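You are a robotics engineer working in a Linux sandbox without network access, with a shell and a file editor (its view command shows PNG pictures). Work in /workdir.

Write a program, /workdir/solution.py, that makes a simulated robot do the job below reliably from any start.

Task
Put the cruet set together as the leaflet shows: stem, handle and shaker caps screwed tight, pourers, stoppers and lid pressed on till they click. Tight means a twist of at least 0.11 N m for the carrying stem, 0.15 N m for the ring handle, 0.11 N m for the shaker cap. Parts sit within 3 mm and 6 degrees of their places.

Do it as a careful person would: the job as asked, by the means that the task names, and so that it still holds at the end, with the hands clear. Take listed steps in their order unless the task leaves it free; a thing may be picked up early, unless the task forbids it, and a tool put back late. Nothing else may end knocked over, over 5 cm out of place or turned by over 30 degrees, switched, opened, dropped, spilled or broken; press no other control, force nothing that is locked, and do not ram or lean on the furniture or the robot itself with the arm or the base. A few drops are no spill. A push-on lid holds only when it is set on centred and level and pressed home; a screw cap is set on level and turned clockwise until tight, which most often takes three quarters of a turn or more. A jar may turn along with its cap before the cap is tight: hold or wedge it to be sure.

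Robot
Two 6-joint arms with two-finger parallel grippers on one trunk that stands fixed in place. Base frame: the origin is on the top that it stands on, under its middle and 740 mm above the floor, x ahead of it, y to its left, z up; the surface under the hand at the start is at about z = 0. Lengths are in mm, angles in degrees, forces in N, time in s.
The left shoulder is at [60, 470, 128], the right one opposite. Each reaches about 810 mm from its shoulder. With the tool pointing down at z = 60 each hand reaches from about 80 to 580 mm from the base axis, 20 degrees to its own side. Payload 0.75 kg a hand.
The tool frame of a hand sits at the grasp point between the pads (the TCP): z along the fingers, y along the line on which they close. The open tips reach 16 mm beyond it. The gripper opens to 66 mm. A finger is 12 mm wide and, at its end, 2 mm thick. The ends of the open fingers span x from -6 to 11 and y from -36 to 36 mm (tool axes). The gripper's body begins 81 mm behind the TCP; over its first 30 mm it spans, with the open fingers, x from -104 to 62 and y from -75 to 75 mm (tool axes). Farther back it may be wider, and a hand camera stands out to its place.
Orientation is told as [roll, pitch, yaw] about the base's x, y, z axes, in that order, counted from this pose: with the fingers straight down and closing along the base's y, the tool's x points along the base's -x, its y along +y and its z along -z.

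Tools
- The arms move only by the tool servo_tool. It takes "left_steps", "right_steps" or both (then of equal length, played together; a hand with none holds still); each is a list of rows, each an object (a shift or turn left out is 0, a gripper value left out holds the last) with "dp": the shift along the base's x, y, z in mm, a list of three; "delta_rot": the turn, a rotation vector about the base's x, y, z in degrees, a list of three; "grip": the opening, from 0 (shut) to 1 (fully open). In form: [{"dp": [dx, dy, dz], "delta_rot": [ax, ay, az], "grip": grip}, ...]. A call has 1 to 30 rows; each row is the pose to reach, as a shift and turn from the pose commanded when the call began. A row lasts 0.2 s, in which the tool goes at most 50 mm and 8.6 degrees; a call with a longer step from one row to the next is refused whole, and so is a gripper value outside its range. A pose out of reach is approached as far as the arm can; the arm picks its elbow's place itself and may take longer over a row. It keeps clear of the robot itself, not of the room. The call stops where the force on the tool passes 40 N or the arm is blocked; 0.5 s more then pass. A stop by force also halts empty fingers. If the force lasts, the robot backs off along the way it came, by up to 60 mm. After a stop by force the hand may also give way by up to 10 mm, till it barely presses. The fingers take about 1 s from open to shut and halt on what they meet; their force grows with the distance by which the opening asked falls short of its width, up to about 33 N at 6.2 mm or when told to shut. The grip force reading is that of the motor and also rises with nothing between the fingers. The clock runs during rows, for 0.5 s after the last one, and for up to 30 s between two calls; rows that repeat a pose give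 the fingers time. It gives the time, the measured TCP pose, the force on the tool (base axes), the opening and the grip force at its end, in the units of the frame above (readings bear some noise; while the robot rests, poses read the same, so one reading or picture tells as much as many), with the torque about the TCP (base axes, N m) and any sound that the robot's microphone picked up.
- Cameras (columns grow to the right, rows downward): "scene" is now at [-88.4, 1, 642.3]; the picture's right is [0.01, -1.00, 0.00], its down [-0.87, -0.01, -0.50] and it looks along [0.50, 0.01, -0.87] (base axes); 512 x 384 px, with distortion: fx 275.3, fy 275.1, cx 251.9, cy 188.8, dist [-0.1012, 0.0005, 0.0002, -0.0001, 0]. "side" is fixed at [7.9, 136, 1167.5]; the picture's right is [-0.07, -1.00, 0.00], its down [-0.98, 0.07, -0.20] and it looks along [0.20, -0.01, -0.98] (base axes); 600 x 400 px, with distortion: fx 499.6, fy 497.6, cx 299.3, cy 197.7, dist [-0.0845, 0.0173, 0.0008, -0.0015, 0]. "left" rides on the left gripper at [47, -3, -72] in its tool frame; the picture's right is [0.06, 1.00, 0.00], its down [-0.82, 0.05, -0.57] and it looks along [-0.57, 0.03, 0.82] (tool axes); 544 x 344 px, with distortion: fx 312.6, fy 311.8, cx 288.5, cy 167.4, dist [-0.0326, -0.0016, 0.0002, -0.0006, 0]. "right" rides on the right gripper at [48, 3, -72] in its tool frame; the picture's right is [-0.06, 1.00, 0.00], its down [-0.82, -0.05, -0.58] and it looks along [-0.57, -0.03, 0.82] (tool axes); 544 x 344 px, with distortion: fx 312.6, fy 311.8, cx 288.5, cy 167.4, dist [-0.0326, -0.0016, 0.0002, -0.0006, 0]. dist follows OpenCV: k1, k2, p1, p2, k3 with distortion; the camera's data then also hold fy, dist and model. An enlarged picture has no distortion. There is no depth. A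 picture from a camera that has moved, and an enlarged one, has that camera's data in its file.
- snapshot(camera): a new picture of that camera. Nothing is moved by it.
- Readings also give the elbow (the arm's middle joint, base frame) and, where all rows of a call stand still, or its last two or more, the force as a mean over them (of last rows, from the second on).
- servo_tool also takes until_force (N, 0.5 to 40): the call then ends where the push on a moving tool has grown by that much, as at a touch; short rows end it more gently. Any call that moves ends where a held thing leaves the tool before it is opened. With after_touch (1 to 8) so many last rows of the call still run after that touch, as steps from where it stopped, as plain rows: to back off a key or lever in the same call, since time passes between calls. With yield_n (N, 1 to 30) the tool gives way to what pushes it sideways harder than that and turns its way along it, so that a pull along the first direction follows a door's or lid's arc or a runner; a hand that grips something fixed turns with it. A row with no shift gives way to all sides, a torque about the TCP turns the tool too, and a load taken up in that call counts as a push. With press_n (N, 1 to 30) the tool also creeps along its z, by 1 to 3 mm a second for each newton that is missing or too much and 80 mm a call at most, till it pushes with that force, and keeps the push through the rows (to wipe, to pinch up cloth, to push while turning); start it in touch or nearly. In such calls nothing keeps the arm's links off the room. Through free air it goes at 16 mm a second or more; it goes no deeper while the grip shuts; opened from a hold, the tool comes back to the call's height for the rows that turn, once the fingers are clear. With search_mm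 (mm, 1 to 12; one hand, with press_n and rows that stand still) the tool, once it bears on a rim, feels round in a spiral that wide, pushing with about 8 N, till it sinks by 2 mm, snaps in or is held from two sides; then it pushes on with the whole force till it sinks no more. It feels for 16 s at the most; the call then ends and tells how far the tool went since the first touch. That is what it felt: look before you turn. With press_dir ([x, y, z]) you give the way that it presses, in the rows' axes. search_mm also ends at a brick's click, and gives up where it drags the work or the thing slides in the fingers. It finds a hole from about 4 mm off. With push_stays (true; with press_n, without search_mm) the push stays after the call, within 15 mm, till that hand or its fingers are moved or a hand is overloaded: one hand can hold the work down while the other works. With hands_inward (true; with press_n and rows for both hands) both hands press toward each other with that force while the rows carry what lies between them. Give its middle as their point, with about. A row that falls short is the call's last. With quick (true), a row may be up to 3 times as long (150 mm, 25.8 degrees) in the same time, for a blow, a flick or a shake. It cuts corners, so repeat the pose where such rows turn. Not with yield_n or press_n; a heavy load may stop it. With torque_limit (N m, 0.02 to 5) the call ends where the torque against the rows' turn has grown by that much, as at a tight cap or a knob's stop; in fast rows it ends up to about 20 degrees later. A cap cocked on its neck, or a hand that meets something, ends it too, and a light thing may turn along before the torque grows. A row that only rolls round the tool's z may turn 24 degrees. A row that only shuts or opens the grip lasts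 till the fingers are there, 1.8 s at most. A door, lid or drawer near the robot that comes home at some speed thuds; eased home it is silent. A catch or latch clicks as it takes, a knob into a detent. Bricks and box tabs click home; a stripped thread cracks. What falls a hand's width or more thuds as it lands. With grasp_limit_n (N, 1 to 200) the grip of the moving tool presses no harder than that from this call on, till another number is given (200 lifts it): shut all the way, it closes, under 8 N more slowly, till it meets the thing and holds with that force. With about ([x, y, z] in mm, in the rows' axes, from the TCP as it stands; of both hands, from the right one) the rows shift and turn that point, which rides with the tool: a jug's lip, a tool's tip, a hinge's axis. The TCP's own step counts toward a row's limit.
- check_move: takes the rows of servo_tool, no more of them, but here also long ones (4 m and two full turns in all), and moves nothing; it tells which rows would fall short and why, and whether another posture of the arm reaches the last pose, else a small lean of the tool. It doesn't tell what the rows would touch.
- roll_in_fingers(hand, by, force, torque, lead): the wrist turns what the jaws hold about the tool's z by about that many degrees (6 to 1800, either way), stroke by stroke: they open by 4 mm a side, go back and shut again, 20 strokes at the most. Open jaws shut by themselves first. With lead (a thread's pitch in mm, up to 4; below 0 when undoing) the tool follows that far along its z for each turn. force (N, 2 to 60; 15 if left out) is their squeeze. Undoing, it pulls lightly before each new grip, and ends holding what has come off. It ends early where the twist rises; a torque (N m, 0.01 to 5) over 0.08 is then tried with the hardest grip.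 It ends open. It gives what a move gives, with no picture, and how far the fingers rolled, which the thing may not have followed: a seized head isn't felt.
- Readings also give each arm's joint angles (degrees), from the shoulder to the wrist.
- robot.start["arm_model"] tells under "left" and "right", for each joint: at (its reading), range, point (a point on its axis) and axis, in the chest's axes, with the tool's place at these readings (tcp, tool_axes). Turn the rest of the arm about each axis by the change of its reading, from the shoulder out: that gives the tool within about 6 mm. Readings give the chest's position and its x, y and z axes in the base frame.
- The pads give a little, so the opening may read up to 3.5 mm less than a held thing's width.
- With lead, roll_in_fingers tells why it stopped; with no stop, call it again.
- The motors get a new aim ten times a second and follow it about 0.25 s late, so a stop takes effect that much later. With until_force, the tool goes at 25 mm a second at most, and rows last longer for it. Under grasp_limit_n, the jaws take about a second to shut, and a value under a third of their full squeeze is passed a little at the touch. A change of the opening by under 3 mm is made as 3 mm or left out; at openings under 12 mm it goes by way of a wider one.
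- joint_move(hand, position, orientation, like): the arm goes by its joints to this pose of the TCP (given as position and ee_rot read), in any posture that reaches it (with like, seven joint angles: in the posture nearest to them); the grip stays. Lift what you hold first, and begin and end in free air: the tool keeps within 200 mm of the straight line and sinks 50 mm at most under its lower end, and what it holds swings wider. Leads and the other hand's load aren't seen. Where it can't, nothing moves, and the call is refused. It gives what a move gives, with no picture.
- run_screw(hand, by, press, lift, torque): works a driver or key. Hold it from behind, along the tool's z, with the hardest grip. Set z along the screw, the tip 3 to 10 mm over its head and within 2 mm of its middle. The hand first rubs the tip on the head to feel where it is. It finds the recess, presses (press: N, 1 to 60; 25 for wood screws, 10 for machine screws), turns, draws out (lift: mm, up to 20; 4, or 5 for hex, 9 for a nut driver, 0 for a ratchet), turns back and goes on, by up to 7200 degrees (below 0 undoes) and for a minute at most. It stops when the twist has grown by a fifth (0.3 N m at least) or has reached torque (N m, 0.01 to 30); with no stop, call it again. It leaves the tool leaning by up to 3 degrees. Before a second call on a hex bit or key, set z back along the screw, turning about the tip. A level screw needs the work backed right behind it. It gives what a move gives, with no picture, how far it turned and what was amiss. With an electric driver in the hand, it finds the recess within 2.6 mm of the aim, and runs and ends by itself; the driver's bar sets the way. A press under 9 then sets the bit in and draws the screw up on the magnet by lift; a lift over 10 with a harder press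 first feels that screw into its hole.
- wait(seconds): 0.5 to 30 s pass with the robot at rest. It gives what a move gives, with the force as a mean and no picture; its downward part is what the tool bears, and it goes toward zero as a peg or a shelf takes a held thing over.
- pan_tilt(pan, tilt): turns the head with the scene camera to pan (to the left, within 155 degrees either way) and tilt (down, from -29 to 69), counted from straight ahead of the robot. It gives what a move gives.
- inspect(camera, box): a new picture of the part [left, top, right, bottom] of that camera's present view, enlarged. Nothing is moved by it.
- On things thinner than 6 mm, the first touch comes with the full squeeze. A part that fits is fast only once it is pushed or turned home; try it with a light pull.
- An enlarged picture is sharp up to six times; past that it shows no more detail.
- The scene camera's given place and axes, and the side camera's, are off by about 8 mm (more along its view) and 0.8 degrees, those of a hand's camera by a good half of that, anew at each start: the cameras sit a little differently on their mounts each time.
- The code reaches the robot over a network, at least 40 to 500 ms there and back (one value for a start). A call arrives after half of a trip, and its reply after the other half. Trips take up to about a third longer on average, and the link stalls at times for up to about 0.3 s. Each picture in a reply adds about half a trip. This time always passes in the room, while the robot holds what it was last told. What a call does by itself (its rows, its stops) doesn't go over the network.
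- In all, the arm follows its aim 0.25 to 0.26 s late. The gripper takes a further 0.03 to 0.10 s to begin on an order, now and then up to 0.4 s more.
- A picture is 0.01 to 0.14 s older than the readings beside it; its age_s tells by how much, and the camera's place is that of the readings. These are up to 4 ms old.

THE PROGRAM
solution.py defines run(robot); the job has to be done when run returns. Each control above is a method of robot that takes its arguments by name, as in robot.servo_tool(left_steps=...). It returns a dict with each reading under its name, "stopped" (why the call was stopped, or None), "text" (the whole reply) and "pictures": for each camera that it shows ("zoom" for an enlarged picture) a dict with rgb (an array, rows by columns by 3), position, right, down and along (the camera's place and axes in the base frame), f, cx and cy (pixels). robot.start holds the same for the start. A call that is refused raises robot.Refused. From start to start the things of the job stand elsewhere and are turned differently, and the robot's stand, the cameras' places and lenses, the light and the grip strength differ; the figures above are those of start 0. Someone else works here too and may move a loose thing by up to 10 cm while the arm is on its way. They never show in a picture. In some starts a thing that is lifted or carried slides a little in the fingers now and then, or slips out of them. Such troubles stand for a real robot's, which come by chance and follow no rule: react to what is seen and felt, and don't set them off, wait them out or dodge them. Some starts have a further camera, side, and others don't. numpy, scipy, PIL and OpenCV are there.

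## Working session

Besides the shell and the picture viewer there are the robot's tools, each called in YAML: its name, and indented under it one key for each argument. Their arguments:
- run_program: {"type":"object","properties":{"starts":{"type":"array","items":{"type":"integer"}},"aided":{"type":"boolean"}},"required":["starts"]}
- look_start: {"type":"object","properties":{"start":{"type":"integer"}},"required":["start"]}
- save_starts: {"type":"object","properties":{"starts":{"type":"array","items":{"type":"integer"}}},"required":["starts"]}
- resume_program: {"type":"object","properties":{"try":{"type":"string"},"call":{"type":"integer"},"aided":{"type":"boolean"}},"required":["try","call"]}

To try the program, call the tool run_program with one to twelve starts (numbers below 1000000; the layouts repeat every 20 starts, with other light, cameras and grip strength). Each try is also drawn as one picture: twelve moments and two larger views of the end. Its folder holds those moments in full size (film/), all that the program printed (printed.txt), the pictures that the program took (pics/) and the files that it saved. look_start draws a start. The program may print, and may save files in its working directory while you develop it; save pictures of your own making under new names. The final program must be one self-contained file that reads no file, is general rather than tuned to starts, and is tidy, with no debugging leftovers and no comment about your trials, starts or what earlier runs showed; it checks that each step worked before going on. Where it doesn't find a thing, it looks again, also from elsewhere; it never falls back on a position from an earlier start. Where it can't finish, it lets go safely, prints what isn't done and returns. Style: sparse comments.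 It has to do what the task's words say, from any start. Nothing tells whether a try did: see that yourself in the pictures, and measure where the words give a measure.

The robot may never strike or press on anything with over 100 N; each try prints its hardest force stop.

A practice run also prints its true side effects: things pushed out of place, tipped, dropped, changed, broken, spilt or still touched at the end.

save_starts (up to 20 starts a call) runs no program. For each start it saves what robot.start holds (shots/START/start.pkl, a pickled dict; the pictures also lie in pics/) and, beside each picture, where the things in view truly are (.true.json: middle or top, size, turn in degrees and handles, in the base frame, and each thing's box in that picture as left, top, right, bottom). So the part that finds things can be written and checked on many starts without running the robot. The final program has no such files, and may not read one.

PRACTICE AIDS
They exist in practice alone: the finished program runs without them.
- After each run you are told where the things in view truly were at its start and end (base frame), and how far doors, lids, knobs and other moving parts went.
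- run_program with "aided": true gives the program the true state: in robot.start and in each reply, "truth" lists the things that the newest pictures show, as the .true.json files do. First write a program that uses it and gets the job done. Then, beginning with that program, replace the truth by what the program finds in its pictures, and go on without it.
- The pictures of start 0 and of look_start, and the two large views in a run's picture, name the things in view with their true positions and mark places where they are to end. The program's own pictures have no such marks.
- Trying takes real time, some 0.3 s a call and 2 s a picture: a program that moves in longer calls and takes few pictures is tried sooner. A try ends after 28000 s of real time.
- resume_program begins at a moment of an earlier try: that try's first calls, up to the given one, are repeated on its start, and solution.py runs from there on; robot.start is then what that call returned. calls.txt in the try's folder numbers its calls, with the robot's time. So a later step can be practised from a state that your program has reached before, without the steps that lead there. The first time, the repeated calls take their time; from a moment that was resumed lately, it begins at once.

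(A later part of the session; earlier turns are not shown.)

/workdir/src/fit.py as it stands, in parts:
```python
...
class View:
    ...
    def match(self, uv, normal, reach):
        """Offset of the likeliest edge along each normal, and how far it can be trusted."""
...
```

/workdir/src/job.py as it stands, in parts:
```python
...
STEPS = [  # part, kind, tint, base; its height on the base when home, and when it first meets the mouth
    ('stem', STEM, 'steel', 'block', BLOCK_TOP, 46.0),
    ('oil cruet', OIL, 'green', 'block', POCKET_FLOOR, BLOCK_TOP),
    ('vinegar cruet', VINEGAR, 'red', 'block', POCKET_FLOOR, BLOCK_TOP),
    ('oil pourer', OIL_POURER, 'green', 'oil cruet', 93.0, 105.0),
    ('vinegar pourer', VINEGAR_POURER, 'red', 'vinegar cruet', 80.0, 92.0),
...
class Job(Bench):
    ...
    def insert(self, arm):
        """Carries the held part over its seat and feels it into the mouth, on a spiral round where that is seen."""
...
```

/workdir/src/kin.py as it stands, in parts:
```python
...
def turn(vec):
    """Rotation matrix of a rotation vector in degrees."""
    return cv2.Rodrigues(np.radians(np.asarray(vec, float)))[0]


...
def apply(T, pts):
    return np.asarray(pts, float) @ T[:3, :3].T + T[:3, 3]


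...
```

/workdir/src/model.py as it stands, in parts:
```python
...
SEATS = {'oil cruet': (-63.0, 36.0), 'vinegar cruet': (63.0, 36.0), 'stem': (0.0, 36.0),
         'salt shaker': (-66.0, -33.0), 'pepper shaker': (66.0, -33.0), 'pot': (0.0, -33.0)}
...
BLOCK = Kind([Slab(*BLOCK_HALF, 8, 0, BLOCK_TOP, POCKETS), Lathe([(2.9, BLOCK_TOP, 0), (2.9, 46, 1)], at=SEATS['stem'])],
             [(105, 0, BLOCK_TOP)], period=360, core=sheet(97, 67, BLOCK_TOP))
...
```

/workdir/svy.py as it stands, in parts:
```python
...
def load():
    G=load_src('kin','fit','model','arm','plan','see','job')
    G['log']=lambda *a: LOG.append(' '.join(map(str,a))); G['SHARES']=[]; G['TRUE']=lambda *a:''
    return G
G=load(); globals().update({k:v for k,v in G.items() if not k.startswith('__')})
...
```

```bash
cd /workdir && cat src/kin.py src/fit.py
```

```text
"""Puts the cruet set together with two arms, a head camera and the two hand cameras.

Lengths are in mm and angles in degrees. Poses are 4 x 4 frames in the base frame.
"""
import contextlib
import itertools

import cv2
import numpy as np
from scipy import optimize
from scipy.spatial.transform import Rotation

# ---------------------------------------------------------------- frames and kinematics

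X, Y, Z = np.eye(3)
DOWN = np.diag([-1.0, 1.0, -1.0])
SIDE = {'left': 1.0, 'right': -1.0}
UPPER, FORE, WRIST, ELBOW_SET = 305.94, 300.0, 199.7, 11.31
JOINT_RANGE = np.array([[-166, -95, 28.5, -166, 18, -166], [166, 66, 160, 166, 119, 166]])


def unit(v):
    return np.asarray(v, float) / max(np.linalg.norm(v), 1e-9)


def turn(vec):
    """Rotation matrix of a rotation vector in degrees."""
    return cv2.Rodrigues(np.radians(np.asarray(vec, float)))[0]


def turn_of(R):
    return Rotation.from_matrix(R[:3, :3]).as_rotvec(degrees=True)


def frame(p=(0, 0, 0), R=np.eye(3)):
    T = np.eye(4)
    T[:3, :3], T[:3, 3] = R, p
    return T


def inv(T):
    return frame(-T[:3, :3].T @ T[:3, 3], T[:3, :3].T)


def apply(T, pts):
    return np.asarray(pts, float) @ T[:3, :3].T + T[:3, 3]


def wrap(a, period=360.0):
    return (a + period / 2) % period - period / 2


def angle(a, b):
    return float(np.degrees(np.arctan2(np.linalg.norm(np.cross(a, b)), np.dot(a, b))))


def bearing(v):
    return float(np.degrees(np.arctan2(v[1], v[0])))


def shifted(T, d):
    return frame(T[:3, 3] + d, T[:3, :3])


def spun(T, degrees, centre):
    """The frame turned about the vertical through a point."""
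    R = turn(degrees * Z)
    return frame(centre + R @ (T[:3, 3] - centre), R @ T[:3, :3])


def standing(p, yaw=0.0):
    return frame(p, turn(yaw * Z))


def stance(T):
    """0 for a frame that stands upright, 1 for one on its side, 2 for one upside down."""
    return round(angle(T[:3, 2], Z) / 90)


def step_pose(T, x):
    return frame(T[:3, 3] + x[:3], turn(x[3:]) @ T[:3, :3])


def pose_gap(T, U):
    return np.r_[T[:3, 3] - U[:3, 3], turn_of(T[:3, :3] @ U[:3, :3].T)]


def state_of(T):
    """A tool frame as position, yaw, bank of the closing axis and lean about that axis."""
    return np.r_[T[:3, 3], Rotation.from_matrix(T[:3, :3] @ DOWN).as_euler('ZXY', degrees=True)]


def frame_of(state):
    return frame(state[:3], turn(state[3] * Z) @ turn(state[4] * X) @ turn(state[5] * Y) @ DOWN)


def shoulder(hand):
    return np.array([60.0, 470.0 * SIDE[hand], 128.0])


def links(hand, q):
    """Elbow, wrist and tool frame for the six joint angles."""
    s = SIDE[hand]
    R = turn(-s * q[0] * Z)
    elbow = shoulder(hand) + R @ turn((q[1] + ELBOW_SET) * Y) @ (UPPER * Z)
    R = R @ turn((q[1] + q[2] - 90) * Y)
    wrist = elbow + FORE * R[:, 0]
    R = R @ turn(-s * q[3] * X) @ turn(q[4] * Y) @ turn(-s * q[5] * X)
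    return elbow, wrist, frame(wrist + WRIST * R[:, 0], np.column_stack([-R[:, 2], R[:, 1], R[:, 0]]))


def fk(hand, q):
    return links(hand, q)[2]


def outreach(q):
    """How far the wrist is ahead of the shoulder's upright axis, near which the arm cannot be steered."""
    return UPPER * np.sin(np.radians(q[1] + ELBOW_SET)) + FORE * np.sin(np.radians(q[1] + q[2]))


def span(hand, T):
    """From the shoulder to the wrist."""
    return T[:3, 3] - WRIST * T[:3, 2] - shoulder(hand)


def ik(hand, T):
    """Joint angles for a tool frame, with the elbow up and the wrist bent forward."""
    s, w = SIDE[hand], span(hand, T)
    r, d = np.hypot(w[0], w[1]), min(max(np.linalg.norm(w), 20), UPPER + FORE - 0.01)
    q0 = -s * bearing(w)
    lean = np.degrees(np.arctan2(r, w[2]) - np.arccos((UPPER ** 2 + d * d - FORE ** 2) / (2 * UPPER * d)))
    bend = 180 - np.degrees(np.arccos((UPPER ** 2 + FORE ** 2 - d * d) / (2 * UPPER * FORE)))
    M = (turn(-s * q0 * Z) @ turn((lean + bend - 90) * Y)).T @ np.column_stack([T[:3, 2], T[:3, 1], -T[:3, 0]])
    q3, q5 = -s * bearing([-M[2, 0], M[1, 0]]), -s * bearing([M[0, 2], M[0, 1]])
    q4 = bearing([M[0, 0], np.hypot(M[1, 0], M[2, 0])])
    return np.array([q0, lean - ELBOW_SET, bend + ELBOW_SET, q3, q4, q5])


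def strain(hand, T):
    """How awkward a tool frame is for the arm; infinite where it is out of reach."""
    q, d = ik(hand, T), np.linalg.norm(span(hand, T))
    spare = np.minimum(q - JOINT_RANGE[0], JOINT_RANGE[1] - q).min()
    over = np.array([(d - 550) / 30, (40 - q[4]) / 15, (q[4] - 105) / 12, (abs(q[3]) - 90) / 50,
                     (abs(q[5]) - 110) / 50, (q[2] - 140) / 15, (4.5 - spare) / 1.5, (130 - outreach(q)) / 20])
    return float(np.sum(np.maximum(over, 0) ** 2)) if spare >= 0 else np.inf


def read_pose(reply, hand):
    R = Rotation.from_euler('xyz', reply[hand + '_ee_rot'], degrees=True).as_matrix()
    return frame(reply[hand + '_position'], R @ DOWN)


def camera_frame(picture):
    u, _, vt = np.linalg.svd(np.column_stack([picture['right'], picture['down'], picture['along']]))
    return frame(picture['position'], u @ vt)


# ---------------------------------------------------------------- shapes

class Lathe:
    """Solid of revolution; the outline runs from the bottom up as (radius, height, crisp edge)."""

    def __init__(self, outline, rings=(), at=(0.0, 0.0)):
        self.r, self.z, self.crisp = np.array(outline, float).T
        self.rings, self.at = rings, np.array([*at, 0.0])
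        self.rising = self.z + 1e-6 * np.arange(len(self.z))

    def inside(self, p, margin):
        p = p - self.at
        z = p[..., 2]
        return ((z > self.z[0] - margin) & (z < self.z[-1] + margin)
                & (np.hypot(p[..., 0], p[..., 1]) < np.interp(z, self.rising, self.r) + margin))

    def contour(self, eye, step):
        eye = eye - self.at
        r, z = np.r_[0, self.r, 0], np.r_[self.z[0], self.z, self.z[-1]]
        dr, dz = np.diff(r), np.diff(z)
        rho, facing = max(np.hypot(eye[0], eye[1]), 1e-6), np.arctan2(eye[1], eye[0])
        out = [circle(rr, zz, step) for rr, zz in self.rings]
        for i in range(1, len(r) - 1):
            P, D = circle(r[i], z[i], step)
            toward = (P[:, :2] @ eye[:2]) / r[i] - r[i]
            below, above = (dz[k] * toward - dr[k] * (eye[2] - z[i]) > 0 for k in (i - 1, i))
            keep = (below | above) if self.crisp[i - 1] else (below ^ above)
            out.append((P[keep], D[keep]))
            c = (r[i] - dr[i] / dz[i] * (z[i] - eye[2])) / rho if dz[i] > 1e-6 else 2
            if abs(c) < 1:
                for a in facing + np.array([-1, 1]) * np.arccos(c):
                    u = np.array([np.cos(a), np.sin(a), 0])
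                    out.append(line(u * r[i] + Z * z[i], u * r[i + 1] + Z * z[i + 1], step))
        P, D = join(out)
        return P + self.at, D


class Slab:
    """Upright box with rounded corners."""

    def __init__(self, half_x, half_y, corner, low, high, lines=()):
        self.half, self.corner, self.low, self.high = np.array([half_x, half_y]), corner, low, high
        self.lines = lines

    def inside(self, p, margin):
        over = np.maximum(np.abs(p[..., :2]) - (self.half - self.corner), 0)
        return ((p[..., 2] > self.low - margin) & (p[..., 2] < self.high + margin)
                & (np.hypot(over[..., 0], over[..., 1]) < self.corner + margin))

    def contour(self, eye, step):
        out = [make(step) for make in self.lines]
        for z in (self.low, self.high):
            P, D = rectangle(*self.half, z, step, trim=self.corner)
            seen = (np.cross(D, Z) * (eye - P)).sum(1) > 0
            keep = seen | ((eye[2] > z) == (z == self.high))
            out.append((P[keep], D[keep]))
        posts = np.array([[1, 1], [-1, 1], [-1, -1], [1, -1]]) * (self.half - self.corner)
        ahead = unit(-eye[:2])
        across = np.array([-ahead[1], ahead[0]])
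        if np.any(np.abs(eye[:2]) > self.half):
            for s in (-1, 1):
                rel = posts - eye[:2]
                k = np.argmax(np.arctan2(s * rel @ across, rel @ ahead))
                c = posts[k] + s * self.corner * unit([-rel[k, 1], rel[k, 0]])
                out.append(line(np.r_[c, self.low + 1], np.r_[c, self.high - 1], step))
        return join(out)


class Hoop:
    """Torus that stands in the x-z plane."""

    def __init__(self, radius, tube, height):
        self.radius, self.tube, self.height = radius, tube, height

    def inside(self, p, margin):
        return np.hypot(np.hypot(p[..., 0], p[..., 2] - self.height) - self.radius, p[..., 1]) < self.tube + margin

    def contour(self, eye, step):
        C, D = (v[:, [0, 2, 1]] for v in circle(self.radius, 0, step))
        C = C + Z * self.height
        rays = (C - eye) / np.linalg.norm(C - eye, axis=1)[:, None]
        n = np.cross(D, rays)
        slant = np.linalg.norm(n, axis=1)
        keep = slant > 0.35
        out = [(C[keep] + s * self.tube * n[keep] / slant[keep, None], D[keep]) for s in (-1, 1)]
        for i in np.flatnonzero(~keep & (slant <= np.roll(slant, 1)) & (slant < np.roll(slant, -1))):
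            side = unit(np.cross(rays[i], Y))
            P, along = (v @ [side, np.cross(rays[i], side), rays[i]] for v in circle(self.tube, 0, step / 2))
            out.append((C[i] + P, along))
        return join(out)


def circle(r, z, step, at=(0.0, 0.0)):
    a = np.linspace(0, 2 * np.pi, max(8, int(2 * np.pi * r / step)), endpoint=False)
    c, s = np.cos(a), np.sin(a)
    return np.column_stack([at[0] + r * c, at[1] + r * s, z + 0 * a]), np.column_stack([-s, c, 0 * a])


def line(a, b, step):
    n = max(1, int(round(np.linalg.norm(b - a) / step)))
    return a + np.outer((np.arange(n) + 0.5) / n, b - a), np.tile(unit(b - a), (n, 1))


def rectangle(hx, hy, z, step, at=(0.0, 0.0), trim=1.5):
    c = np.array([[hx, hy, z], [-hx, hy, z], [-hx, -hy, z], [hx, -hy, z]]) + [*at, 0]
    return join([line(a + trim * unit(b - a), b - trim * unit(b - a), step) for a, b in zip(c, np.roll(c, -1, 0))])


def join(pieces):
    return np.concatenate([p for p, _ in pieces]), np.concatenate([d for _, d in pieces])


MARCH = np.array([1, 2, 3.5, 5, 7, 10, 13, 17, 21, 26, 32, 39, 47, 56, 66, 78, 92, 108, 126])


def hidden(shapes, P, eye, margin):
    """Which points the shapes hide; each ray is probed near its point and where it passes the shapes."""
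    rays = eye - P
    rays /= np.linalg.norm(rays, axis=1)[:, None]
    lead = np.maximum(-(P * rays).sum(1, keepdims=True) - 25, 0)
    steps = np.c_[MARCH + 0 * lead, MARCH + lead] if lead.max(initial=0) > 15 else MARCH[None]
    pts = P[:, None] + steps[..., None] * rays[:, None]
    return np.any([s.inside(pts, margin).any(1) for s in shapes], axis=0)


def outline(shapes, eye, step):
    """Edge points and their directions, as seen from an eye in the thing's own frame."""
    P, D = join([s.contour(eye, step) for s in shapes])
    keep = ~hidden(shapes, P, eye, -0.25)
    return P[keep], D[keep]


# ---------------------------------------------------------------- pictures and edge fitting

class View:
    """An undistorted picture with its camera frame and a mask of what the fingers cover."""

    def __init__(self, picture, camera):
        self.rgb = picture['rgb']
        self.f, self.centre = picture['f'], np.array([picture['cx'], picture['cy']]) - 0.5
        self.size = np.array(self.rgb.shape[1::-1])
        self.camera = camera
        self.smooth = cv2.GaussianBlur(self.rgb.astype(np.float32), (0, 0), 0.8)
        self.covered = np.zeros(self.rgb.shape[:2], np.uint8)

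    def pixel(self, pts):
        """Pixels of points given in the camera's frame."""
        return self.f * pts[..., :2] / np.maximum(pts[..., 2:], 1.0) + self.centre

    def project(self, pts):
        return self.pixel(apply(inv(self.camera), pts))

    def on_table(self, T):
        """A fitted pose moved along the line of sight till it stands on the table."""
        eye = self.camera[:3, 3]
        return standing(eye + (T[:3, 3] - eye) * eye[2] / (eye[2] - T[2, 3]), bearing(T[:, 0]))

    def clear(self, uv, border=3):
        ok = np.all((uv > border) & (uv < self.size - 1 - border), axis=-1)
        i = np.clip(uv, 0, self.size - 1).astype(int)
        return ok & (self.covered[i[..., 1], i[..., 0]] == 0)

    def sample(self, uv, image=None):
        image = self.smooth if image is None else image
        flat = uv.reshape(-1, uv.shape[-2], 2).astype(np.float32)
        out = cv2.remap(image, flat, None, cv2.INTER_LINEAR, borderMode=cv2.BORDER_REPLICATE)
        return out.reshape(uv.shape[:-1] + image.shape[2:])

    def edges(self, shapes, T, others=(), spacing=5.0):
        """Visible edge points of a thing at pose T: own coordinates, pixels and picture normals."""
        M = inv(self.camera) @ T
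        P, D = outline(shapes, inv(M)[:3, 3], max(0.5, spacing * max(M[2, 3], 60) / self.f))
        uv = self.pixel(apply(M, P))
        along = self.pixel(apply(M, P + 0.2 * D)) - uv
        size = np.linalg.norm(along, axis=1)
        keep = self.clear(uv) & (size > 0.03 * self.f / max(M[2, 3], 60)) & (apply(M, P)[:, 2] > 20)
        for other, U in others:
            if keep.any():
                back = inv(U)
                keep[keep] = ~hidden(other, apply(back @ T, P[keep]), apply(back, self.camera[:3, 3]), 1.2)
        along = along[keep] / size[keep, None]
        return P[keep], uv[keep], np.column_stack([-along[:, 1], along[:, 0]])

    def profiles(self, uv, normal, reach):
        """Edge strength along each normal, from -reach to reach pixels."""
        steps = np.arange(-reach - 1, reach + 2.0)
        along = np.column_stack([normal[:, 1], -normal[:, 0]])
        line_pts = uv[:, None] + steps[None, :, None] * normal[:, None]
        colour = sum(self.sample(line_pts + k * along[:, None]) for k in (-1.5, 0, 1.5)) / 3
        strength = np.linalg.norm(colour[:, 2:] - colour[:, :-2], axis=2) / 2
        return strength * self.clear(line_pts[:, 1:-1], 1)

    def match(self, uv, normal, reach):
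        """Offset of the likeliest edge along each normal, and how far it can be trusted."""
        g = self.profiles(uv, normal, reach + 1)
        mid = g[:, 1:-1]
        offsets = np.arange(-reach, reach + 1.0)
        peak = (mid >= g[:, :-2]) & (mid > g[:, 2:])
        merit = peak * mid / (mid + 10) * np.exp(-0.5 * (offsets / (0.6 * reach)) ** 2)
        k, rows = merit.argmax(1), np.arange(len(g))
        a, b, c = g[rows, k], g[rows, k + 1], g[rows, k + 2]
        fine = 0.5 * (a - c) / np.minimum(a - 2 * b + c, -1e-6)
        return offsets[k] + np.clip(fine, -0.5, 0.5), (merit[rows, k] > 0) * b * b / (b * b + 25)

    def best_shift(self, uv, normal, reach):
        """The shift in the picture that puts the most edge under the given edge points."""
        stride = max(1.0, reach / 22)
        blur = cv2.GaussianBlur(self.smooth, (0, 0), 0.6 * stride)
        gx, gy = (cv2.Sobel(blur, cv2.CV_32F, *d) / 8 * stride ** 0.5 for d in ((1, 0), (0, 1)))
        free = (self.covered == 0).astype(np.float32)
        tensor = np.dstack([(gx * gx).sum(2), 2 * (gx * gy).sum(2), (gy * gy).sum(2)]) * free[..., None]
        every = max(1, len(uv) // 160)
        uv, normal = uv[::every], normal[::every]
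        grid = np.arange(-reach, reach + 0.1, stride)
        shifts = np.stack(np.meshgrid(grid, grid), -1).reshape(-1, 2)
        t = self.sample(uv[None] + shifts[:, None], tensor)
        across = (t * np.column_stack([normal[:, 0] ** 2, normal[:, 0] * normal[:, 1], normal[:, 1] ** 2])).sum(2)
        total = t[..., 0] + t[..., 2]
        score = (np.maximum(across, 0) ** 2 / (total + 1e-3) / (total + 16)).mean(1)
        return shifts[np.argmax(score - 0.04 * (shifts ** 2).sum(1) / reach ** 2)]


class Fit:
    """A fitted pose, with the share of edge points that were found and their number."""

    def __init__(self, pose, share, count, information=None):
        self.pose, self.share, self.count, self.information = pose, share, count, information


def belief(shift, rotation, axes=np.eye(3), pivot=np.zeros(3)):
    """Information matrix of a pose known to so many mm and degrees along given axes, about a pivot."""
    sigma = np.r_[np.broadcast_to(shift, 3), np.broadcast_to(rotation, 3)]
    lever = np.eye(6)
    lever[:3, 3:] = np.radians(np.cross(np.eye(3), pivot)).T
    A = np.kron(np.eye(2), axes.T) @ lever
    return A.T @ np.diag(1.0 / sigma ** 2) @ A


def pixel_rates(view, T, P):
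    """Pixels per mm of shift and per degree of turn of a thing, for each of its points."""
    arm = P @ T[:3, :3].T
    c = apply(inv(view.camera), arm + T[:3, 3])
    d = np.zeros((len(P), 2, 3))
    d[:, 0, 0] = d[:, 1, 1] = view.f / c[:, 2]
    d[:, :, 2] = -view.f * c[:, :2] / c[:, 2:] ** 2
    d = d @ view.camera[:3, :3].T
    return np.concatenate([d, np.radians(np.cross(arm[:, None], d))], axis=2)


def refine(views, shapes, guess, prior, others=(), search=0.0, start=None):
    """Fits a thing's pose to the edges in the views; search is how many mm the guess may be off."""
    T = guess if start is None else start
    main = views[0]
    if search:
        P, uv, normal = main.edges(shapes, T, others)
        if len(P) < 12:
            return Fit(T, 0.0, 0)
        depth = apply(inv(main.camera) @ T, P)[:, 2].mean()
        shift = main.best_shift(uv, normal, max(4.0, search * main.f / depth))
        J = pixel_rates(main, T, P).mean(0)
        T = step_pose(T, np.linalg.solve(4 * J.T @ J + prior, 4 * J.T @ shift))
    share = count = 0
    H = np.zeros((6, 6))
    for reach in (12, 8, 5, 3, 3):
        found = []
        for view in views:
            P, uv, normal = view.edges(shapes, T, others)
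            if len(P):
                offset, trust = view.match(uv, normal, reach)
                found.append((view, P, uv + offset[:, None] * normal, normal, trust))
        count = sum(len(f[1]) for f in found)
        if count < 12:
            return Fit(T, 0.0, count)
        trust = np.concatenate([f[4] for f in found])
        for width in (0.6 * reach, 0.35 * reach, 0.25 * reach):
            J = np.concatenate([(pixel_rates(v, T, P) * n[..., None]).sum(1) for v, P, _, n, _ in found])
            miss = np.concatenate([((aim - v.project(apply(T, P))) * n).sum(1) for v, P, aim, n, _ in found])
            w = trust / (1 + (miss / width) ** 2) ** 2 * min(0.5, 60.0 / count)
            H = J.T @ (J * w[:, None])
            T = step_pose(T, np.linalg.solve(H + prior, J.T @ (w * miss) - prior @ pose_gap(T, guess)))
        share = float(np.mean(trust * np.exp(-0.5 * (miss / 1.2) ** 2)))
    return Fit(T, share, count, H)
```

```bash
cd /workdir && cat hands.py | head -60; cat src/devhook.py; cat summ.py
```

```text
"""episodes(run): per carried part, the fit numbers in hand and the outcome"""
import re, glob, pickle, numpy as np
def episodes(run):
    out=[]; ep=None; found=False
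    for l in open(f'/workdir/runs/{run}/trace.txt'):
        if l.startswith('CHOOSE'): ep=dict(run=run,name=re.match(r'CHOOSE (.*?) (left|right)',l)[1],lean=int(re.search(r'(left|right) \S+ \S+ (\S+)',l)[2]),fits=[],base=[],kind=None,pecks=0,first=None,setbacks=0); found=False; out.append(ep)
        elif ep is None: continue
        elif l.startswith('   fit') and 'done' not in ep:
            w=l.split()
            if not found: ep['kind']=w[2]; ep['close']=int(w[1])
            elif w[2]==ep['kind']: ep['fits'].append(int(w[1]))
            else: ep['base'].append(int(w[1]))
        elif l.startswith('   found'): found=True
        elif l.startswith('   peck'):
            ep['pecks']+=1
            if ep['first'] is None: ep['first']=ep['fits'][-1]
        elif l.startswith('SETBACK'): ep['setbacks']+=1
        elif l.startswith('   seated'):
            ep['done']=True; a=re.findall(r'\[(.*?)\]',l); ep['nudge']=np.array(a[0].split(),float); ep['off']=np.array(a[1].split(),float)
    return [e for e in out if e['pecks']]
def D(run,n): return pickle.load(open(f'/workdir/runs/{run}/fits/{n:03d}.pkl','rb'))
RUNS=[p.split('/')[-1] for p in sorted(glob.glob('/workdir/runs/02[46]_start*'))]


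# ---------------------------------------------------------------- development only
import pickle, os, time, sys, traceback
np.set_printoptions(precision=1, suppress=True, linewidth=250)
_trace = open('trace.txt', 'w')
def log(*a):
    print(*a, file=_trace, flush=True)
SHARES, PLAN, SPY = [], [], [None]
def _things(tr):
    tr = tr['things'] if isinstance(tr, dict) else tr
    if tr and isinstance(tr[0], list): tr = tr[0]
    return [t for t in tr or [] if 'size' in t]
class Spy:
    def __init__(s, robot):
        s.r = robot; s.n = 0; s.start = robot.start; s.Refused = robot.Refused; s.truth = {}; s.t = 0
        s.learn(robot.start.get('truth'))
        if not s.start.get('pictures') or 'scene' not in s.start['pictures']:
            s.start = dict(s.start, pictures=pickle.load(open(RESUME[0] + '/lenses.pkl', 'rb')))
        pickle.dump({k: dict(v, rgb=np.zeros(v['rgb'].shape[:2] + (0,), np.uint8)) for k, v in s.start['pictures'].items()}, open('lenses.pkl', 'wb'))
    def learn(s, tr):
        new = {}
        for t in _things(tr): new.setdefault(t['name'], []).append(dict(t, n=s.n))
        for k, v in new.items():
            old = [t for t in s.truth.get(k, []) if k == 'shaker cap' and len(v) < 2 and t['n'] > s.n - 7 and t['centre'] != v[0]['centre']]
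            s.truth[k] = v + old[:1]
    def __getattr__(s, name):
        f = getattr(s.r, name)
        def call(**kw):
            s.n += 1
            r = f(**kw)
            s.learn(r.get('truth')); s.t = r.get('t', s.t)
            if name not in ('inspect', 'snapshot'):
                h = kw.get('hand') or ('left' if 'left_steps' in kw else 'right')
                rows = kw.get(h + '_steps', [{}])
                o = {k: v for k, v in kw.items() if 'steps' not in k and k not in ('like', 'position', 'orientation', 'hand', 'grasp_limit_n')}
                last = {k: np.round(v, 1).tolist() for k, v in rows[-1].items()}
                if h + '_position' in r:
                    log(f"#{s.n} t={r['t']} {name} {h} n={len(rows)} {list(last.values())} {o or ''} -> p={r[h+'_position']} r={r[h+'_ee_rot']} F={r[h+'_contact_force']} M={r[h+'_torque']} w={r[h+'_width']} g={r[h+'_grip_force']}", 'STOP' if r['stopped'] else '')
                extra = [l for l in r['text'].split('\n') if l and not l.startswith(('left_', 'right_', 't:', 'chest', 'head pan', 'truth')) and 'joints allow' not in l]
                if extra: log('     TEXT', ' | '.join(extra)[:400])
            return r
        return call
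_refine = refine
_count = [0]
os.makedirs('fits', exist_ok=True)
def _kinds(shapes): return [k for k, g in globals().items() if isinstance(g, Kind) and g.shapes is shapes]
def _jpg(rgb, q=95): return cv2.imencode('.jpg', rgb, [cv2.IMWRITE_JPEG_QUALITY, q, cv2.IMWRITE_JPEG_SAMPLING_FACTOR, cv2.IMWRITE_JPEG_SAMPLING_FACTOR_444])[1]
def refine(views, shapes, guess, prior, others=(), search=0.0, start=None):
    f = _refine(views, shapes, guess, prior, others, search, start)
    if not search and start is not None:
        _count[0] += 1
        v = views[0]
        pickle.dump(dict(jpg=_jpg(v.rgb), f=v.f, centre=v.centre, camera=v.camera, covered=cv2.imencode('.png', v.covered)[1], kind=_kinds(shapes), guess=guess, prior=prior, pose=f.pose, share=f.share,
                         others=[(_kinds(o)[0], T) for o, T in others]), open(f'fits/{_count[0]:03d}.pkl', 'wb'))
        log(f'   fit {_count[0]} {_kinds(shapes)[0]} call {SPY[0].n} share {f.share:.2f} n {f.count} moved', pose_gap(f.pose, guess), 'at', f.pose[:3, 3])
    return f
_survey = Bench.survey
def survey(self, view):
    t0 = time.process_time()
    try: _survey(self, view)
    finally:
        pickle.dump(dict(jpg=_jpg(view.rgb, 90), f=view.f, centre=view.centre, camera=view.camera, covered=cv2.imencode('.png', view.covered)[1], truth=SPY[0].truth,
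                         things=[(t.name, _kinds(t.kind.shapes)[0], t.pose) for t in self.things()]), open(f'fits/s{SPY[0].n:04d}.pkl', 'wb'))
        bad = [(t.name, TRUE(t)) for t in self.things() if t.kind is not TRAY and ERROR(t) > 5]
        log('SURVEY call', SPY[0].n, 't', SPY[0].t, f'cpu {time.process_time() - t0:.1f}', 'unknown', [n for n, p in self.parts.items() if p.pose is None], 'off', bad)
Bench.survey = survey
ALIAS = {'stem': 'carrying stem', 'pot': 'toothpick pot', 'lid': 'toothpick lid', 'ring': 'ring handle', 'block': 'cruet block', 'salt cap': 'shaker cap', 'pepper cap': 'shaker cap'}
def _true(thing, T):
    T = thing.pose if T is None else T
    c = SPY[0].truth.get(ALIAS.get(thing.name, thing.name))
    if not c or T is None: return None, None
    mid = apply(T, (23 if thing.kind is BLOCK else thing.kind.height / 2) * Z)
    t = min(c, key=lambda t: np.linalg.norm(mid - t['centre']))
    return t, mid - t['centre']
def ERROR(thing):
    t, e = _true(thing, None)
    return np.linalg.norm(e) if t else 0
def TRUE(thing, T=None):
    t, e = _true(thing, T)
    return f"<{thing.name} {t['centre'][0]:.0f},{t['centre'][1]:.0f} z{t['foot_top_z'][0]:.0f}-{t['foot_top_z'][1]:.0f} y{t['yaw']:.0f} t{t['tilt']} err {e}{' old' * (t['n'] < SPY[0].n - 7)}>" if t else ''
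def checkpoint(job, tag):
    name = lambda t: t and t.name
    S = dict(arms=[(a.offsets, a.mount, a.nominal, a.in_hand, name(a.load), a.aim, a.trim, a.drive, a.adrift) for a in job.arms], flat=[t.pose for t in (job.block, *job.trays, *job.cups)], head=job.head_error,
             parts={n: (p.pose, name(p.base), p.place, p.turned, p.snapped, p.done, p.held_before) for n, p in job.parts.items()}, n=SPY[0].n)
    pickle.dump(S, open(f'cp_{tag}.pkl', 'wb')); log('CHECKPOINT', tag, 'call', SPY[0].n, 't', SPY[0].t)
def restore(robot, path):
    job = Job(robot); S = pickle.load(open(path, 'rb')); get = lambda n: n and job.parts.get(n, job.block)
    robot.n = S['n']; job.head_error = S['head']
    for t, T in zip((job.block, *job.trays, *job.cups), S['flat']): t.pose = T
    for n, s in S['parts'].items(): p = job.parts[n]; p.pose, p.base, p.place, p.turned, p.snapped, p.done, p.held_before = s[0], get(s[1]), *(s + s[-1:])[2:7]
    for a, s in zip(job.arms, S['arms']): a.offsets, a.mount, a.nominal, a.in_hand = s[:4]; a.load = get(s[4]); a.aim, a.trim, a.drive, a.adrift = s[5:]
    return job
RESUME = []
_run = run
def run(robot):
    robot = SPY[0] = Spy(robot)
    try:
        if RESUME:
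            job = restore(robot, f'{RESUME[0]}/cp_{RESUME[1]}.pkl')
            for n in RESUME[2:]: job.persist(job.mount, job.parts[n])
            if not RESUME[2:]: job.assemble()
            job.persist(job.withdraw, False)
        else: _run(robot)
    except Exception:
        log(traceback.format_exc()); raise
    log('END t', robot.t, 'cpu', time.process_time())
import sys, re, glob
for d in sorted(glob.glob(f'/workdir/runs/{sys.argv[1]}_start*')):
    out=[]
    for l in open(d+'/trace.txt'):
        w=l.split()
        if l.startswith('CHECKPOINT'): out.append(f'\n  ' if len(out) and w[1] in ('salt_shaker',) else ''); out.append(f"| {''.join(x[:2] for x in w[1].split('_')) if '_' in w[1] else w[1]}@{w[3]}")
        elif l.startswith('CHOOSE'): m=re.search(r'(left|right) (\S+) (\S+) (\S+)',l); out.append(f"{m[1][0].upper()}{m[4]}{'' if l.strip().endswith('False') else '>'}")
        elif 'seated' in l[:12]: out.append('p'+w[w.index('pecks')+1])
        elif l.startswith('SETBACK'): out.append('!['+' '.join(w[2:])[:38]+']')
        elif l.startswith('TIGHT'): out.append('T'+'/'.join(w[1:]))
        elif l.startswith('END'): out.append(f'END {float(w[2]):.0f}s')
        elif l.startswith('Traceback'): out.append('CRASH')
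    print(d.split('_')[-1], ' '.join(o for o in out if o))
```

```bash
cd /workdir && grep -h "seated" runs/026_start*/trace.txt | awk '{print}' | sed 's/  */ /g' | awk '{ for(i=1;i<=NF;i++) if($i=="pecks") {n=$(i+1); name=""; for(j=1;j<i;j++) name=name" "$j; print n, name} }' | sort -k3 | awk '{k=$3" "$4; a[k]=a[k]" "$1} END {for (k in a) print k": "a[k]}' | sort
```

```text
lid :  1 1 1 1 1 1 1 1 1 1
oil cruet:  1 1 1 1 1 1 12 16 2 2 3 7
oil pourer:  1 1 1 1 1 1 1 2 2 2 8
oil stopper:  1 1 1 1 2 2 4 5 5 7 8
pepper cap:  1 1 1 1 1 1 1 1 1 1
pepper shaker:  1 1 1 1 1 1 1 16 2 2 3
pot :  1 1 1 1 1 1 2 2 4 4
ring :  1 1 1 1 1 1 1 2 2 2
salt cap:  1 1 1 1 1 1 1 1 1 5
salt shaker:  1 1 1 1 10 2 2 3 3 4 5
stem :  1 1 1 1 1 1 1 2 2 2 4 4
vinegar cruet:  1 1 1 1 1 1 1 1 1 1 1 3
vinegar pourer:  1 1 1 1 1 1 1 1 2 2 8
vinegar stopper:  1 1 1 1 1 13 2 2 3 3 7
```

```bash
cd /workdir && cat > tmp/pk.py <<'EOF'
import re, glob, numpy as np
np.set_printoptions(precision=1, suppress=True, linewidth=200)
def eps(run):
    cur=[]; out=[]
    for l in open(f'/workdir/runs/{run}/trace.txt'):
        if l.startswith('CHOOSE'): name=re.match(r'CHOOSE (.*?) (left|right)',l)[1]; cur=[]; lean=int(re.search(r'(left|right) \S+ \S+ (\S+)',l)[2])
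        elif l.startswith('   above'): ab=np.array(re.findall(r'\[(.*?)\]',l)[0].split(),float)
        elif l.startswith('   peck'):
            w=l.split(); p=np.array(re.findall(r'\[(.*?)\]',l)[0].split(),float); cur.append((ab,float(w[1]),p,float(w[-1])))
        elif l.startswith('   seated'):
            out.append((run,name,lean,cur)); cur=[]
        elif l.startswith('SETBACK') and cur: out.append((run,name+' FAIL',lean,cur)); cur=[]
    return out
if __name__=='__main__':
    from collections import defaultdict
    for run in sorted(p.split('/')[-1] for p in glob.glob('/workdir/runs/026_start*')):
        for r,name,lean,cur in eps(run):
            if 4<len(cur)<14:
                print(r,name,lean,len(cur))
                for k,(ab,h,p,m) in enumerate(cur):
                    from math import cos,sin,radians
                    a=radians(137.5*k); n=np.array([cos(a),sin(a)])*0.55*max(k-1,0)**0.47
                    print('   ',k,'nudge',n,'above',ab[:2],'cmd',h,'stop',p[:2]+n,'z',round(p[2]-m,1))
EOF
python3 - < tmp/pk.py | head -120
```

```text
026_start224 oil pourer 68 8
    0 nudge [0. 0.] above [-0.1  0.2] cmd -7.5 stop [0.5 1.2] z -1.7
    1 nudge [-0.  0.] above [-0.1  0.1] cmd -7.5 stop [0.6 0.9] z -2.0
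    2 nudge [ 0.  -0.5] above [0.2 0.1] cmd -7.5 stop [ 0.8 -0.6] z -1.2
    3 nudge [0.5 0.6] above [0.2 0.4] cmd -7.5 stop [1.2 1.3] z -2.0
    4 nudge [-0.9 -0.2] above [0.1 0.4] cmd -7.5 stop [-0.7  0.8] z -2.3
    5 nudge [ 0.9 -0.6] above [-0.7  0.3] cmd -7.5 stop [ 1.6 -0.4] z -1.9
    6 nudge [-0.3  1.1] above [-0.1 -0.1] cmd -7.5 stop [-0.2  1.6] z -1.4
    7 nudge [-0.6 -1.1] above [-0.4  1.1] cmd -14.0 stop [-0.4 -0.8] z -11.9
026_start227 vinegar stopper 68 7
    0 nudge [0. 0.] above [-0.3 -0. ] cmd -7.5 stop [1.9 1.1] z -0.8
    1 nudge [-0.  0.] above [ 0.4 -0.1] cmd -7.5 stop [1.4 0.5] z -1.3
    2 nudge [ 0.  -0.5] above [ 0.2 -0.7] cmd -7.5 stop [1.7 1.3] z -0.7
    3 nudge [0.5 0.6] above [ 0.5 -0. ] cmd -7.5 stop [1.5 1.1] z -1.5
    4 nudge [-0.9 -0.2] above [0.2 0.4] cmd -7.5 stop [0.9 0.9] z -0.7
    5 nudge [ 0.9 -0.6] above [ 0.6 -0.5] cmd -7.5 stop [1.9 0.3] z -0.8
    6 nudge [-0.3  1.1] above [ 0.1 -0. ] cmd -16.2 stop [0.1 1.6] z -13.7
026_start227 salt shaker 15 5
    0 nudge [0. 0.] above [ 1.  -1.1] cmd -5.0 stop [ 1.2 -1.3] z 0.1
    1 nudge [-0.  0.] above [-0.1  0.4] cmd -2.5 stop [ 0.1 -0.4] z 1.6
    2 nudge [ 0.  -0.5] above [ 0.2 -0.9] cmd -5.0 stop [-0.3 -0.7] z -1.0
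    3 nudge [0.5 0.6] above [-0.6 -0.1] cmd -5.0 stop [-0.   0.1] z -1.5
    4 nudge [-0.9 -0.2] above [-0.8 -0.3] cmd -24.0 stop [-0.6  0.1] z -21.5
026_start228 oil stopper 78 8
    0 nudge [0. 0.] above [0.1 0. ] cmd -7.5 stop [-0.1  0. ] z -0.6
    1 nudge [-0.  0.] above [0.2 0.1] cmd -7.5 stop [0.2 0.1] z -0.8
    2 nudge [ 0.  -0.5] above [-0.5  0.3] cmd -7.5 stop [ 1.2 -1. ] z -0.5
    3 nudge [0.5 0.6] above [0.1 0.3] cmd -7.5 stop [ 1.4 -0.5] z -0.6
    4 nudge [-0.9 -0.2] above [-0.7 -0.5] cmd -7.5 stop [-0.6 -0.8] z -1.6
    5 nudge [ 0.9 -0.6] above [0.5 0.4] cmd -7.5 stop [ 1.7 -1.3] z -0.3
    6 nudge [-0.3  1.1] above [-0.2  0.4] cmd -7.5 stop [-0.3 -0.1] z -0.9
    7 nudge [-0.6 -1.1] above [ 0.1 -0.6] cmd -16.2 stop [-0.4 -1.4] z -13.5
026_start231 oil stopper 88 5
    0 nudge [0. 0.] above [-0.1 -0.2] cmd -7.5 stop [ 0.2 -0.4] z -1.1
    1 nudge [-0.  0.] above [-0.6  0.6] cmd -7.5 stop [-0.1 -0.1] z -1.1
    2 nudge [ 0.  -0.5] above [-0.2 -0.7] cmd -7.5 stop [ 0.2 -0.9] z -1.0
    3 nudge [0.5 0.6] above [0.2 0.7] cmd -7.5 stop [1.4 0.6] z -0.9
    4 nudge [-0.9 -0.2] above [-0.  -0.5] cmd -16.2 stop [-1.  -1.3] z -13.8
026_start234 oil cruet 10 12
    0 nudge [0. 0.] above [-1.1 -1.2] cmd -2.5 stop [ 0.5 -1.9] z 1.4
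    1 nudge [-0.  0.] above [-0.3 -0.1] cmd -5.0 stop [0.9 1.2] z -0.6
    2 nudge [ 0.  -0.5] above [-0.3  0.3] cmd -2.5 stop [ 0.8 -0.3] z 0.8
    3 nudge [0.5 0.6] above [0.2 1.4] cmd -5.0 stop [1.3 0. ] z 0.4
    4 nudge [-0.9 -0.2] above [-0.2  0.2] cmd -2.5 stop [-0.5 -1. ] z 0.9
    5 nudge [ 0.9 -0.6] above [ 0.  -0.2] cmd -2.5 stop [ 1.  -1.7] z 0.8
    6 nudge [-0.3  1.1] above [ 0.3 -0.5] cmd -2.5 stop [-0.5  0.8] z 0.7
    7 nudge [-0.6 -1.1] above [ 0.3 -0.8] cmd -2.5 stop [-0.3 -2.6] z 0.8
    8 nudge [1.3 0.5] above [0.3 0.3] cmd -5.0 stop [2.  0.7] z -1.1
    9 nudge [-1.4  0.6] above [ 0.1 -0.4] cmd -2.5 stop [-1.4 -0.1] z 1.0
    10 nudge [ 0.7 -1.4] above [-0.2 -0. ] cmd -2.5 stop [ 0.4 -1.5] z 1.0
    11 nudge [0.5 1.5] above [-0.4  0. ] cmd -24.0 stop [1.5 2.2] z -19.4
026_start234 vinegar pourer 63 8
    0 nudge [0. 0.] above [-0.8  0.1] cmd -7.5 stop [0.7 1.3] z -1.9
    1 nudge [-0.  0.] above [0.4 0.3] cmd -7.5 stop [1.6 1.5] z -1.0
    2 nudge [ 0.  -0.5] above [ 0.3 -0.4] cmd -7.5 stop [0.8 1.4] z -1.9
    3 nudge [0.5 0.6] above [-0.2  0.1] cmd -7.5 stop [0.5 3.1] z -0.9
    4 nudge [-0.9 -0.2] above [-0.8  0.1] cmd -7.5 stop [-0.1  1.3] z -1.8
    5 nudge [ 0.9 -0.6] above [-0.2  0.4] cmd -7.5 stop [1.9 0.5] z -1.0
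    6 nudge [-0.3  1.1] above [-0.2  0.6] cmd -7.5 stop [0.6 2.8] z -0.8
    7 nudge [-0.6 -1.1] above [-0.2  0.2] cmd -14.0 stop [-0.2 -0.5] z -11.6
026_start234 vinegar stopper 73 13
    0 nudge [0. 0.] above [-0.2 -0.1] cmd -7.5 stop [2.6 1.1] z -1.4
    1 nudge [-0.  0.] above [-0.1  0.3] cmd -7.5 stop [1.7 1.1] z -1.4
    2 nudge [ 0.  -0.5] above [ 0.7 -0.1] cmd -7.5 stop [0.8 0.1] z -1.4
    3 nudge [0.5 0.6] above [-0.3 -0.6] cmd -7.5 stop [2.  1.8] z -1.2
    4 nudge [-0.9 -0.2] above [-0.2  0.1] cmd -7.5 stop [0.5 1.3] z -1.6
    5 nudge [ 0.9 -0.6] above [-1.1 -0.4] cmd -7.5 stop [ 2.4 -0.4] z -1.0
    6 nudge [-0.3  1.1] above [0.2 0.2] cmd -7.5 stop [1.7 2.3] z -1.1
    7 nudge [-0.6 -1.1] above [ 0.3 -0.4] cmd -7.5 stop [-0.2 -0.5] z -1.2
    8 nudge [1.3 0.5] above [-0.5 -0.3] cmd -7.5 stop [2.5 2. ] z -1.4
    9 nudge [-1.4  0.6] above [0.2 0.1] cmd -7.5 stop [0.1 2.2] z -1.1
    10 nudge [ 0.7 -1.4] above [ 0.1 -0.4] cmd -7.5 stop [ 1.6 -0.6] z -1.4
    11 nudge [0.5 1.5] above [-0.7 -0.1] cmd -7.5 stop [1.8 2.7] z -1.0
    12 nudge [-1.5 -0.8] above [0.5 0.1] cmd -16.2 stop [0.  0.7] z -14.0
026_start236 oil stopper 78 5
    0 nudge [0. 0.] above [ 0.1 -0.4] cmd -7.5 stop [-0.3 -0.8] z -1.8
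    1 nudge [-0.  0.] above [0.2 0.2] cmd -7.5 stop [-0.1 -1.1] z -0.7
    2 nudge [ 0.  -0.5] above [-0.3  0. ] cmd -7.5 stop [ 0.3 -2. ] z -1.3
    3 nudge [0.5 0.6] above [ 0.1 -0.4] cmd -7.5 stop [ 0.8 -0.4] z -0.9
    4 nudge [-0.9 -0.2] above [-0.3  0.4] cmd -16.2 stop [-1.1 -2. ] z -13.2
026_start236 salt shaker FAIL 30 8
    0 nudge [0. 0.] above [0.1 0.6] cmd -24.0 stop [ 2.5 -2.4] z -6.0
    1 nudge [-0.  0.] above [-0.3  0.5] cmd -24.0 stop [ 1.5 -3.1] z -5.9
    2 nudge [ 0.  -0.5] above [-0.6  0.2] cmd -24.0 stop [ 2.1 -3.3] z -5.7
    3 nudge [0.5 0.6] above [ 0.2 -0.2] cmd -2.5 stop [ 0.6 -0.1] z 2.6
    4 nudge [-0.9 -0.2] above [0.1 0. ] cmd -2.5 stop [-0.6 -0.5] z 2.6
    5 nudge [ 0.9 -0.6] above [-0.7  0.5] cmd -2.5 stop [ 0.9 -1.7] z 2.5
    6 nudge [-0.3  1.1] above [ 0.6 -0.5] cmd -2.5 stop [0.1 0.3] z 6.5
    7 nudge [-0.6 -1.1] above [-1.3 -2. ] cmd -2.5 stop [-1.2 -3.5] z 6.1
026_start238 oil cruet 10 7
    0 nudge [0. 0.] above [-0.2 -0.3] cmd -5.0 stop [-0.5 -0.4] z -0.6
    1 nudge [-0.  0.] above [-0.3 -0.5] cmd -5.0 stop [-0.7 -0.6] z -0.8
    2 nudge [ 0.  -0.5] above [ 0.1 -0.5] cmd -5.0 stop [-0.3 -0.6] z -0.5
    3 nudge [0.5 0.6] above [ 0.2 -0.1] cmd -5.0 stop [ 1.2 -0.5] z -0.1
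    4 nudge [-0.9 -0.2] above [0.1 0.5] cmd -5.0 stop [-0.4 -0.9] z 0.0
    5 nudge [ 0.9 -0.6] above [0.  1.3] cmd -5.0 stop [ 0.7 -1. ] z 0.2
    6 nudge [-0.3  1.1] above [-0.6  0.6] cmd -24.0 stop [-1.   0.6] z -21.5
026_start238 oil stopper 83 7
    0 nudge [0. 0.] above [-0.1  0.2] cmd -7.5 stop [ 0.  -2.2] z -1.6
    1 nudge [-0.  0.] above [-0.1 -0.2] cmd -7.5 stop [-0.1 -1.2] z -1.8
    2 nudge [ 0.  -0.5] above [-0.1  0.4] cmd -7.5 stop [ 0.3 -0.1] z -2.6
    3 nudge [0.5 0.6] above [-0.3  0.2] cmd -7.5 stop [ 0.8 -0.2] z -2.5
    4 nudge [-0.9 -0.2] above [ 0.4 -0.4] cmd -7.5 stop [-0.7 -1.9] z -1.9
    5 nudge [ 0.9 -0.6] above [ 0.3 -0.4] cmd -7.5 stop [ 0.5 -1.2] z -1.7
    6 nudge [-0.3  1.1] above [-0.4  0.2] cmd -16.2 stop [-0.2  0.3] z -14.7
026_start238 salt shaker 35 10
    0 nudge [0. 0.] above [ 0.8 -0.1] cmd -5.0 stop [ 1.4 -0.2] z -0.2
    1 nudge [-0.  0.] above [ 0.4 -0.4] cmd -5.0 stop [ 0.8 -1.6] z -0.1
    2 nudge [ 0.  -0.5] above [ 0.2 -0.6] cmd -5.0 stop [ 0.5 -2.9] z 0.1
    3 nudge [0.5 0.6] above [0.4 0.5] cmd -5.0 stop [ 1.2 -0.8] z -0.4
    4 nudge [-0.9 -0.2] above [0.3 0.6] cmd -5.0 stop [-1.  -0.1] z -1.5
    5 nudge [ 0.9 -0.6] above [ 0.9 -0. ] cmd -5.0 stop [ 1.5 -3. ] z 0.1
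    6 nudge [-0.3  1.1] above [-0.  -0.1] cmd -5.0 stop [-0.5 -0.8] z -0.9
    7 nudge [-0.6 -1.1] above [-0.   0.1] cmd -5.0 stop [ 0.1 -3.6] z 0.2
    8 nudge [1.3 0.5] above [-0.3  0.3] cmd -5.0 stop [1.7 0.2] z -0.4
    9 nudge [-1.4  0.6] above [-0.6 -0.1] cmd -24.0 stop [-1.6  0.7] z -21.9
026_start238 salt cap 0 5
    0 nudge [0. 0.] above [0.4 0.4] cmd -5.0 stop [ 0.9 -0.2] z 0.5
    1 nudge [-0.  0.] above [0.4 0.3] cmd -5.0 stop [ 0.2 -0.6] z 0.6
    2 nudge [ 0.  -0.5] above [-0.3 -0.5] cmd -5.0 stop [-0.2 -0.4] z 0.7Exception ignored on flushing sys.stdout:
BrokenPipeError: [Errno 32] Broken pipe
```

```bash
cd /workdir && cat > tmp/pk2.py <<'EOF'
import re, glob, pickle, numpy as np, sys
sys.path.insert(0,'/workdir')
from svy import *
np.set_printoptions(precision=2, suppress=True, linewidth=200)
INFO={s[0]:s for s in STEPS}
def eps(run):
    cur=[]; out=[]; goal=None; name=None
    for l in open(f'/workdir/runs/{run}/trace.txt'):
        if l.startswith('CHOOSE'): name=re.match(r'CHOOSE (.*?) (left|right)',l)[1]; cur=[]; lean=int(re.search(r'(left|right) \S+ \S+ (\S+)',l)[2]); k=0; found=False
        elif name is None: continue
        elif l.startswith('   found'): found=True
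        elif l.startswith('   fit') and found:
            w=l.split(); base=INFO[name][3]; bk=BLOCK if base=='block' else INFO[base][1]
            if G[w[2]] is bk:
                T=pickle.load(open(f'/workdir/runs/{run}/fits/{int(w[1]):03d}.pkl','rb'))['pose']
                goal=apply(T,[*SEATS.get(name,(0,0)),INFO[name][4]])
        elif l.startswith('   above'): ab=np.array(re.findall(r'\[(.*?)\]',l)[0].split(),float)
        elif l.startswith('   peck'):
            w=l.split(); p=np.array(re.findall(r'\[(.*?)\]',l)[0].split(),float)
            n=turn(137.5*k*Z)@X*0.55*max(k-1,0)**0.47; k+=1
            cur.append(dict(goal=goal,aim=goal+n,stop=goal+n+p-float(w[-1])*Z,above=ab,cmd=float(w[1])))
        elif l.startswith('   seated'):
            n=np.array(re.findall(r'\[(.*?)\]',l)[0].split(),float)
            if cur and np.abs(n-(cur[-1]['aim']-cur[-1]['goal'])[:2]).max()<0.11: out.append((run,name,lean,cur))
            cur=[]; found=False
        elif l.startswith('SETBACK'): cur=[]; k=0
    return out
E=[]
for run in sorted(p.split('/')[-1] for p in glob.glob('/workdir/runs/02[46]_start*')):
    try: E+=eps(run)
    except Exception as e: print(run,repr(e))
pickle.dump(E,open('/workdir/tmp/pecks.pkl','wb'))
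print(len(E), sum(len(e[3])>1 for e in E), sum(len(e[3])>3 for e in E))
from collections import defaultdict
by=defaultdict(list)
for r,name,lean,c in E:
    by[name.split()[-1]+('_h' if abs(lean)>50 else '')].append(np.r_[(c[-1]['stop']-c[0]['goal'])[:2],(c[-1]['stop']-c[-1]['aim'])[:2],len(c)])
for k,v in by.items():
    v=np.array(v); print(k,len(v),'mean',v.mean(0),'sd',v.std(0))
EOF
python3 - < tmp/pk2.py
```

```text
298 106 36
stem 24 mean [ 0.17 -0.31  0.1  -0.4   1.83] sd [0.57 0.75 0.62 0.68 1.11]
cruet 46 mean [ 0.34 -0.04  0.35 -0.04  1.52] sd [0.59 0.63 0.55 0.61 1.19]
pourer 20 mean [ 0.28 -0.22  0.32 -0.03  1.95] sd [0.46 1.05 0.43 0.87 2.06]
pourer_h 26 mean [ 0.12 -0.04  0.18  0.03  2.04] sd [0.47 0.9  0.43 0.89 1.99]
stopper_h 32 mean [ 0.02 -0.26  0.17 -0.15  3.31] sd [0.54 0.88 0.47 0.77 2.84]
shaker 42 mean [-0.   -0.19  0.07 -0.11  2.17] sd [0.78 0.65 0.65 0.61 2.72]
cap 40 mean [0.06 0.02 0.18 0.03 1.45] sd [0.7  0.85 0.53 0.82 1.09]
pot 20 mean [ 0.37 -0.15  0.36 -0.27  2.  ] sd [0.64 0.8  0.57 0.7  1.48]
lid 20 mean [0.49 0.62 0.49 0.62 1.05] sd [0.32 0.67 0.32 0.67 0.22]
ring 18 mean [ 0.31 -0.06  0.33 -0.02  1.67] sd [0.73 0.35 0.66 0.4  1.6 ]
stopper 10 mean [ 0.58 -0.14  0.53 -0.15  1.9 ] sd [0.23 0.61 0.22 0.72 0.94]
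```

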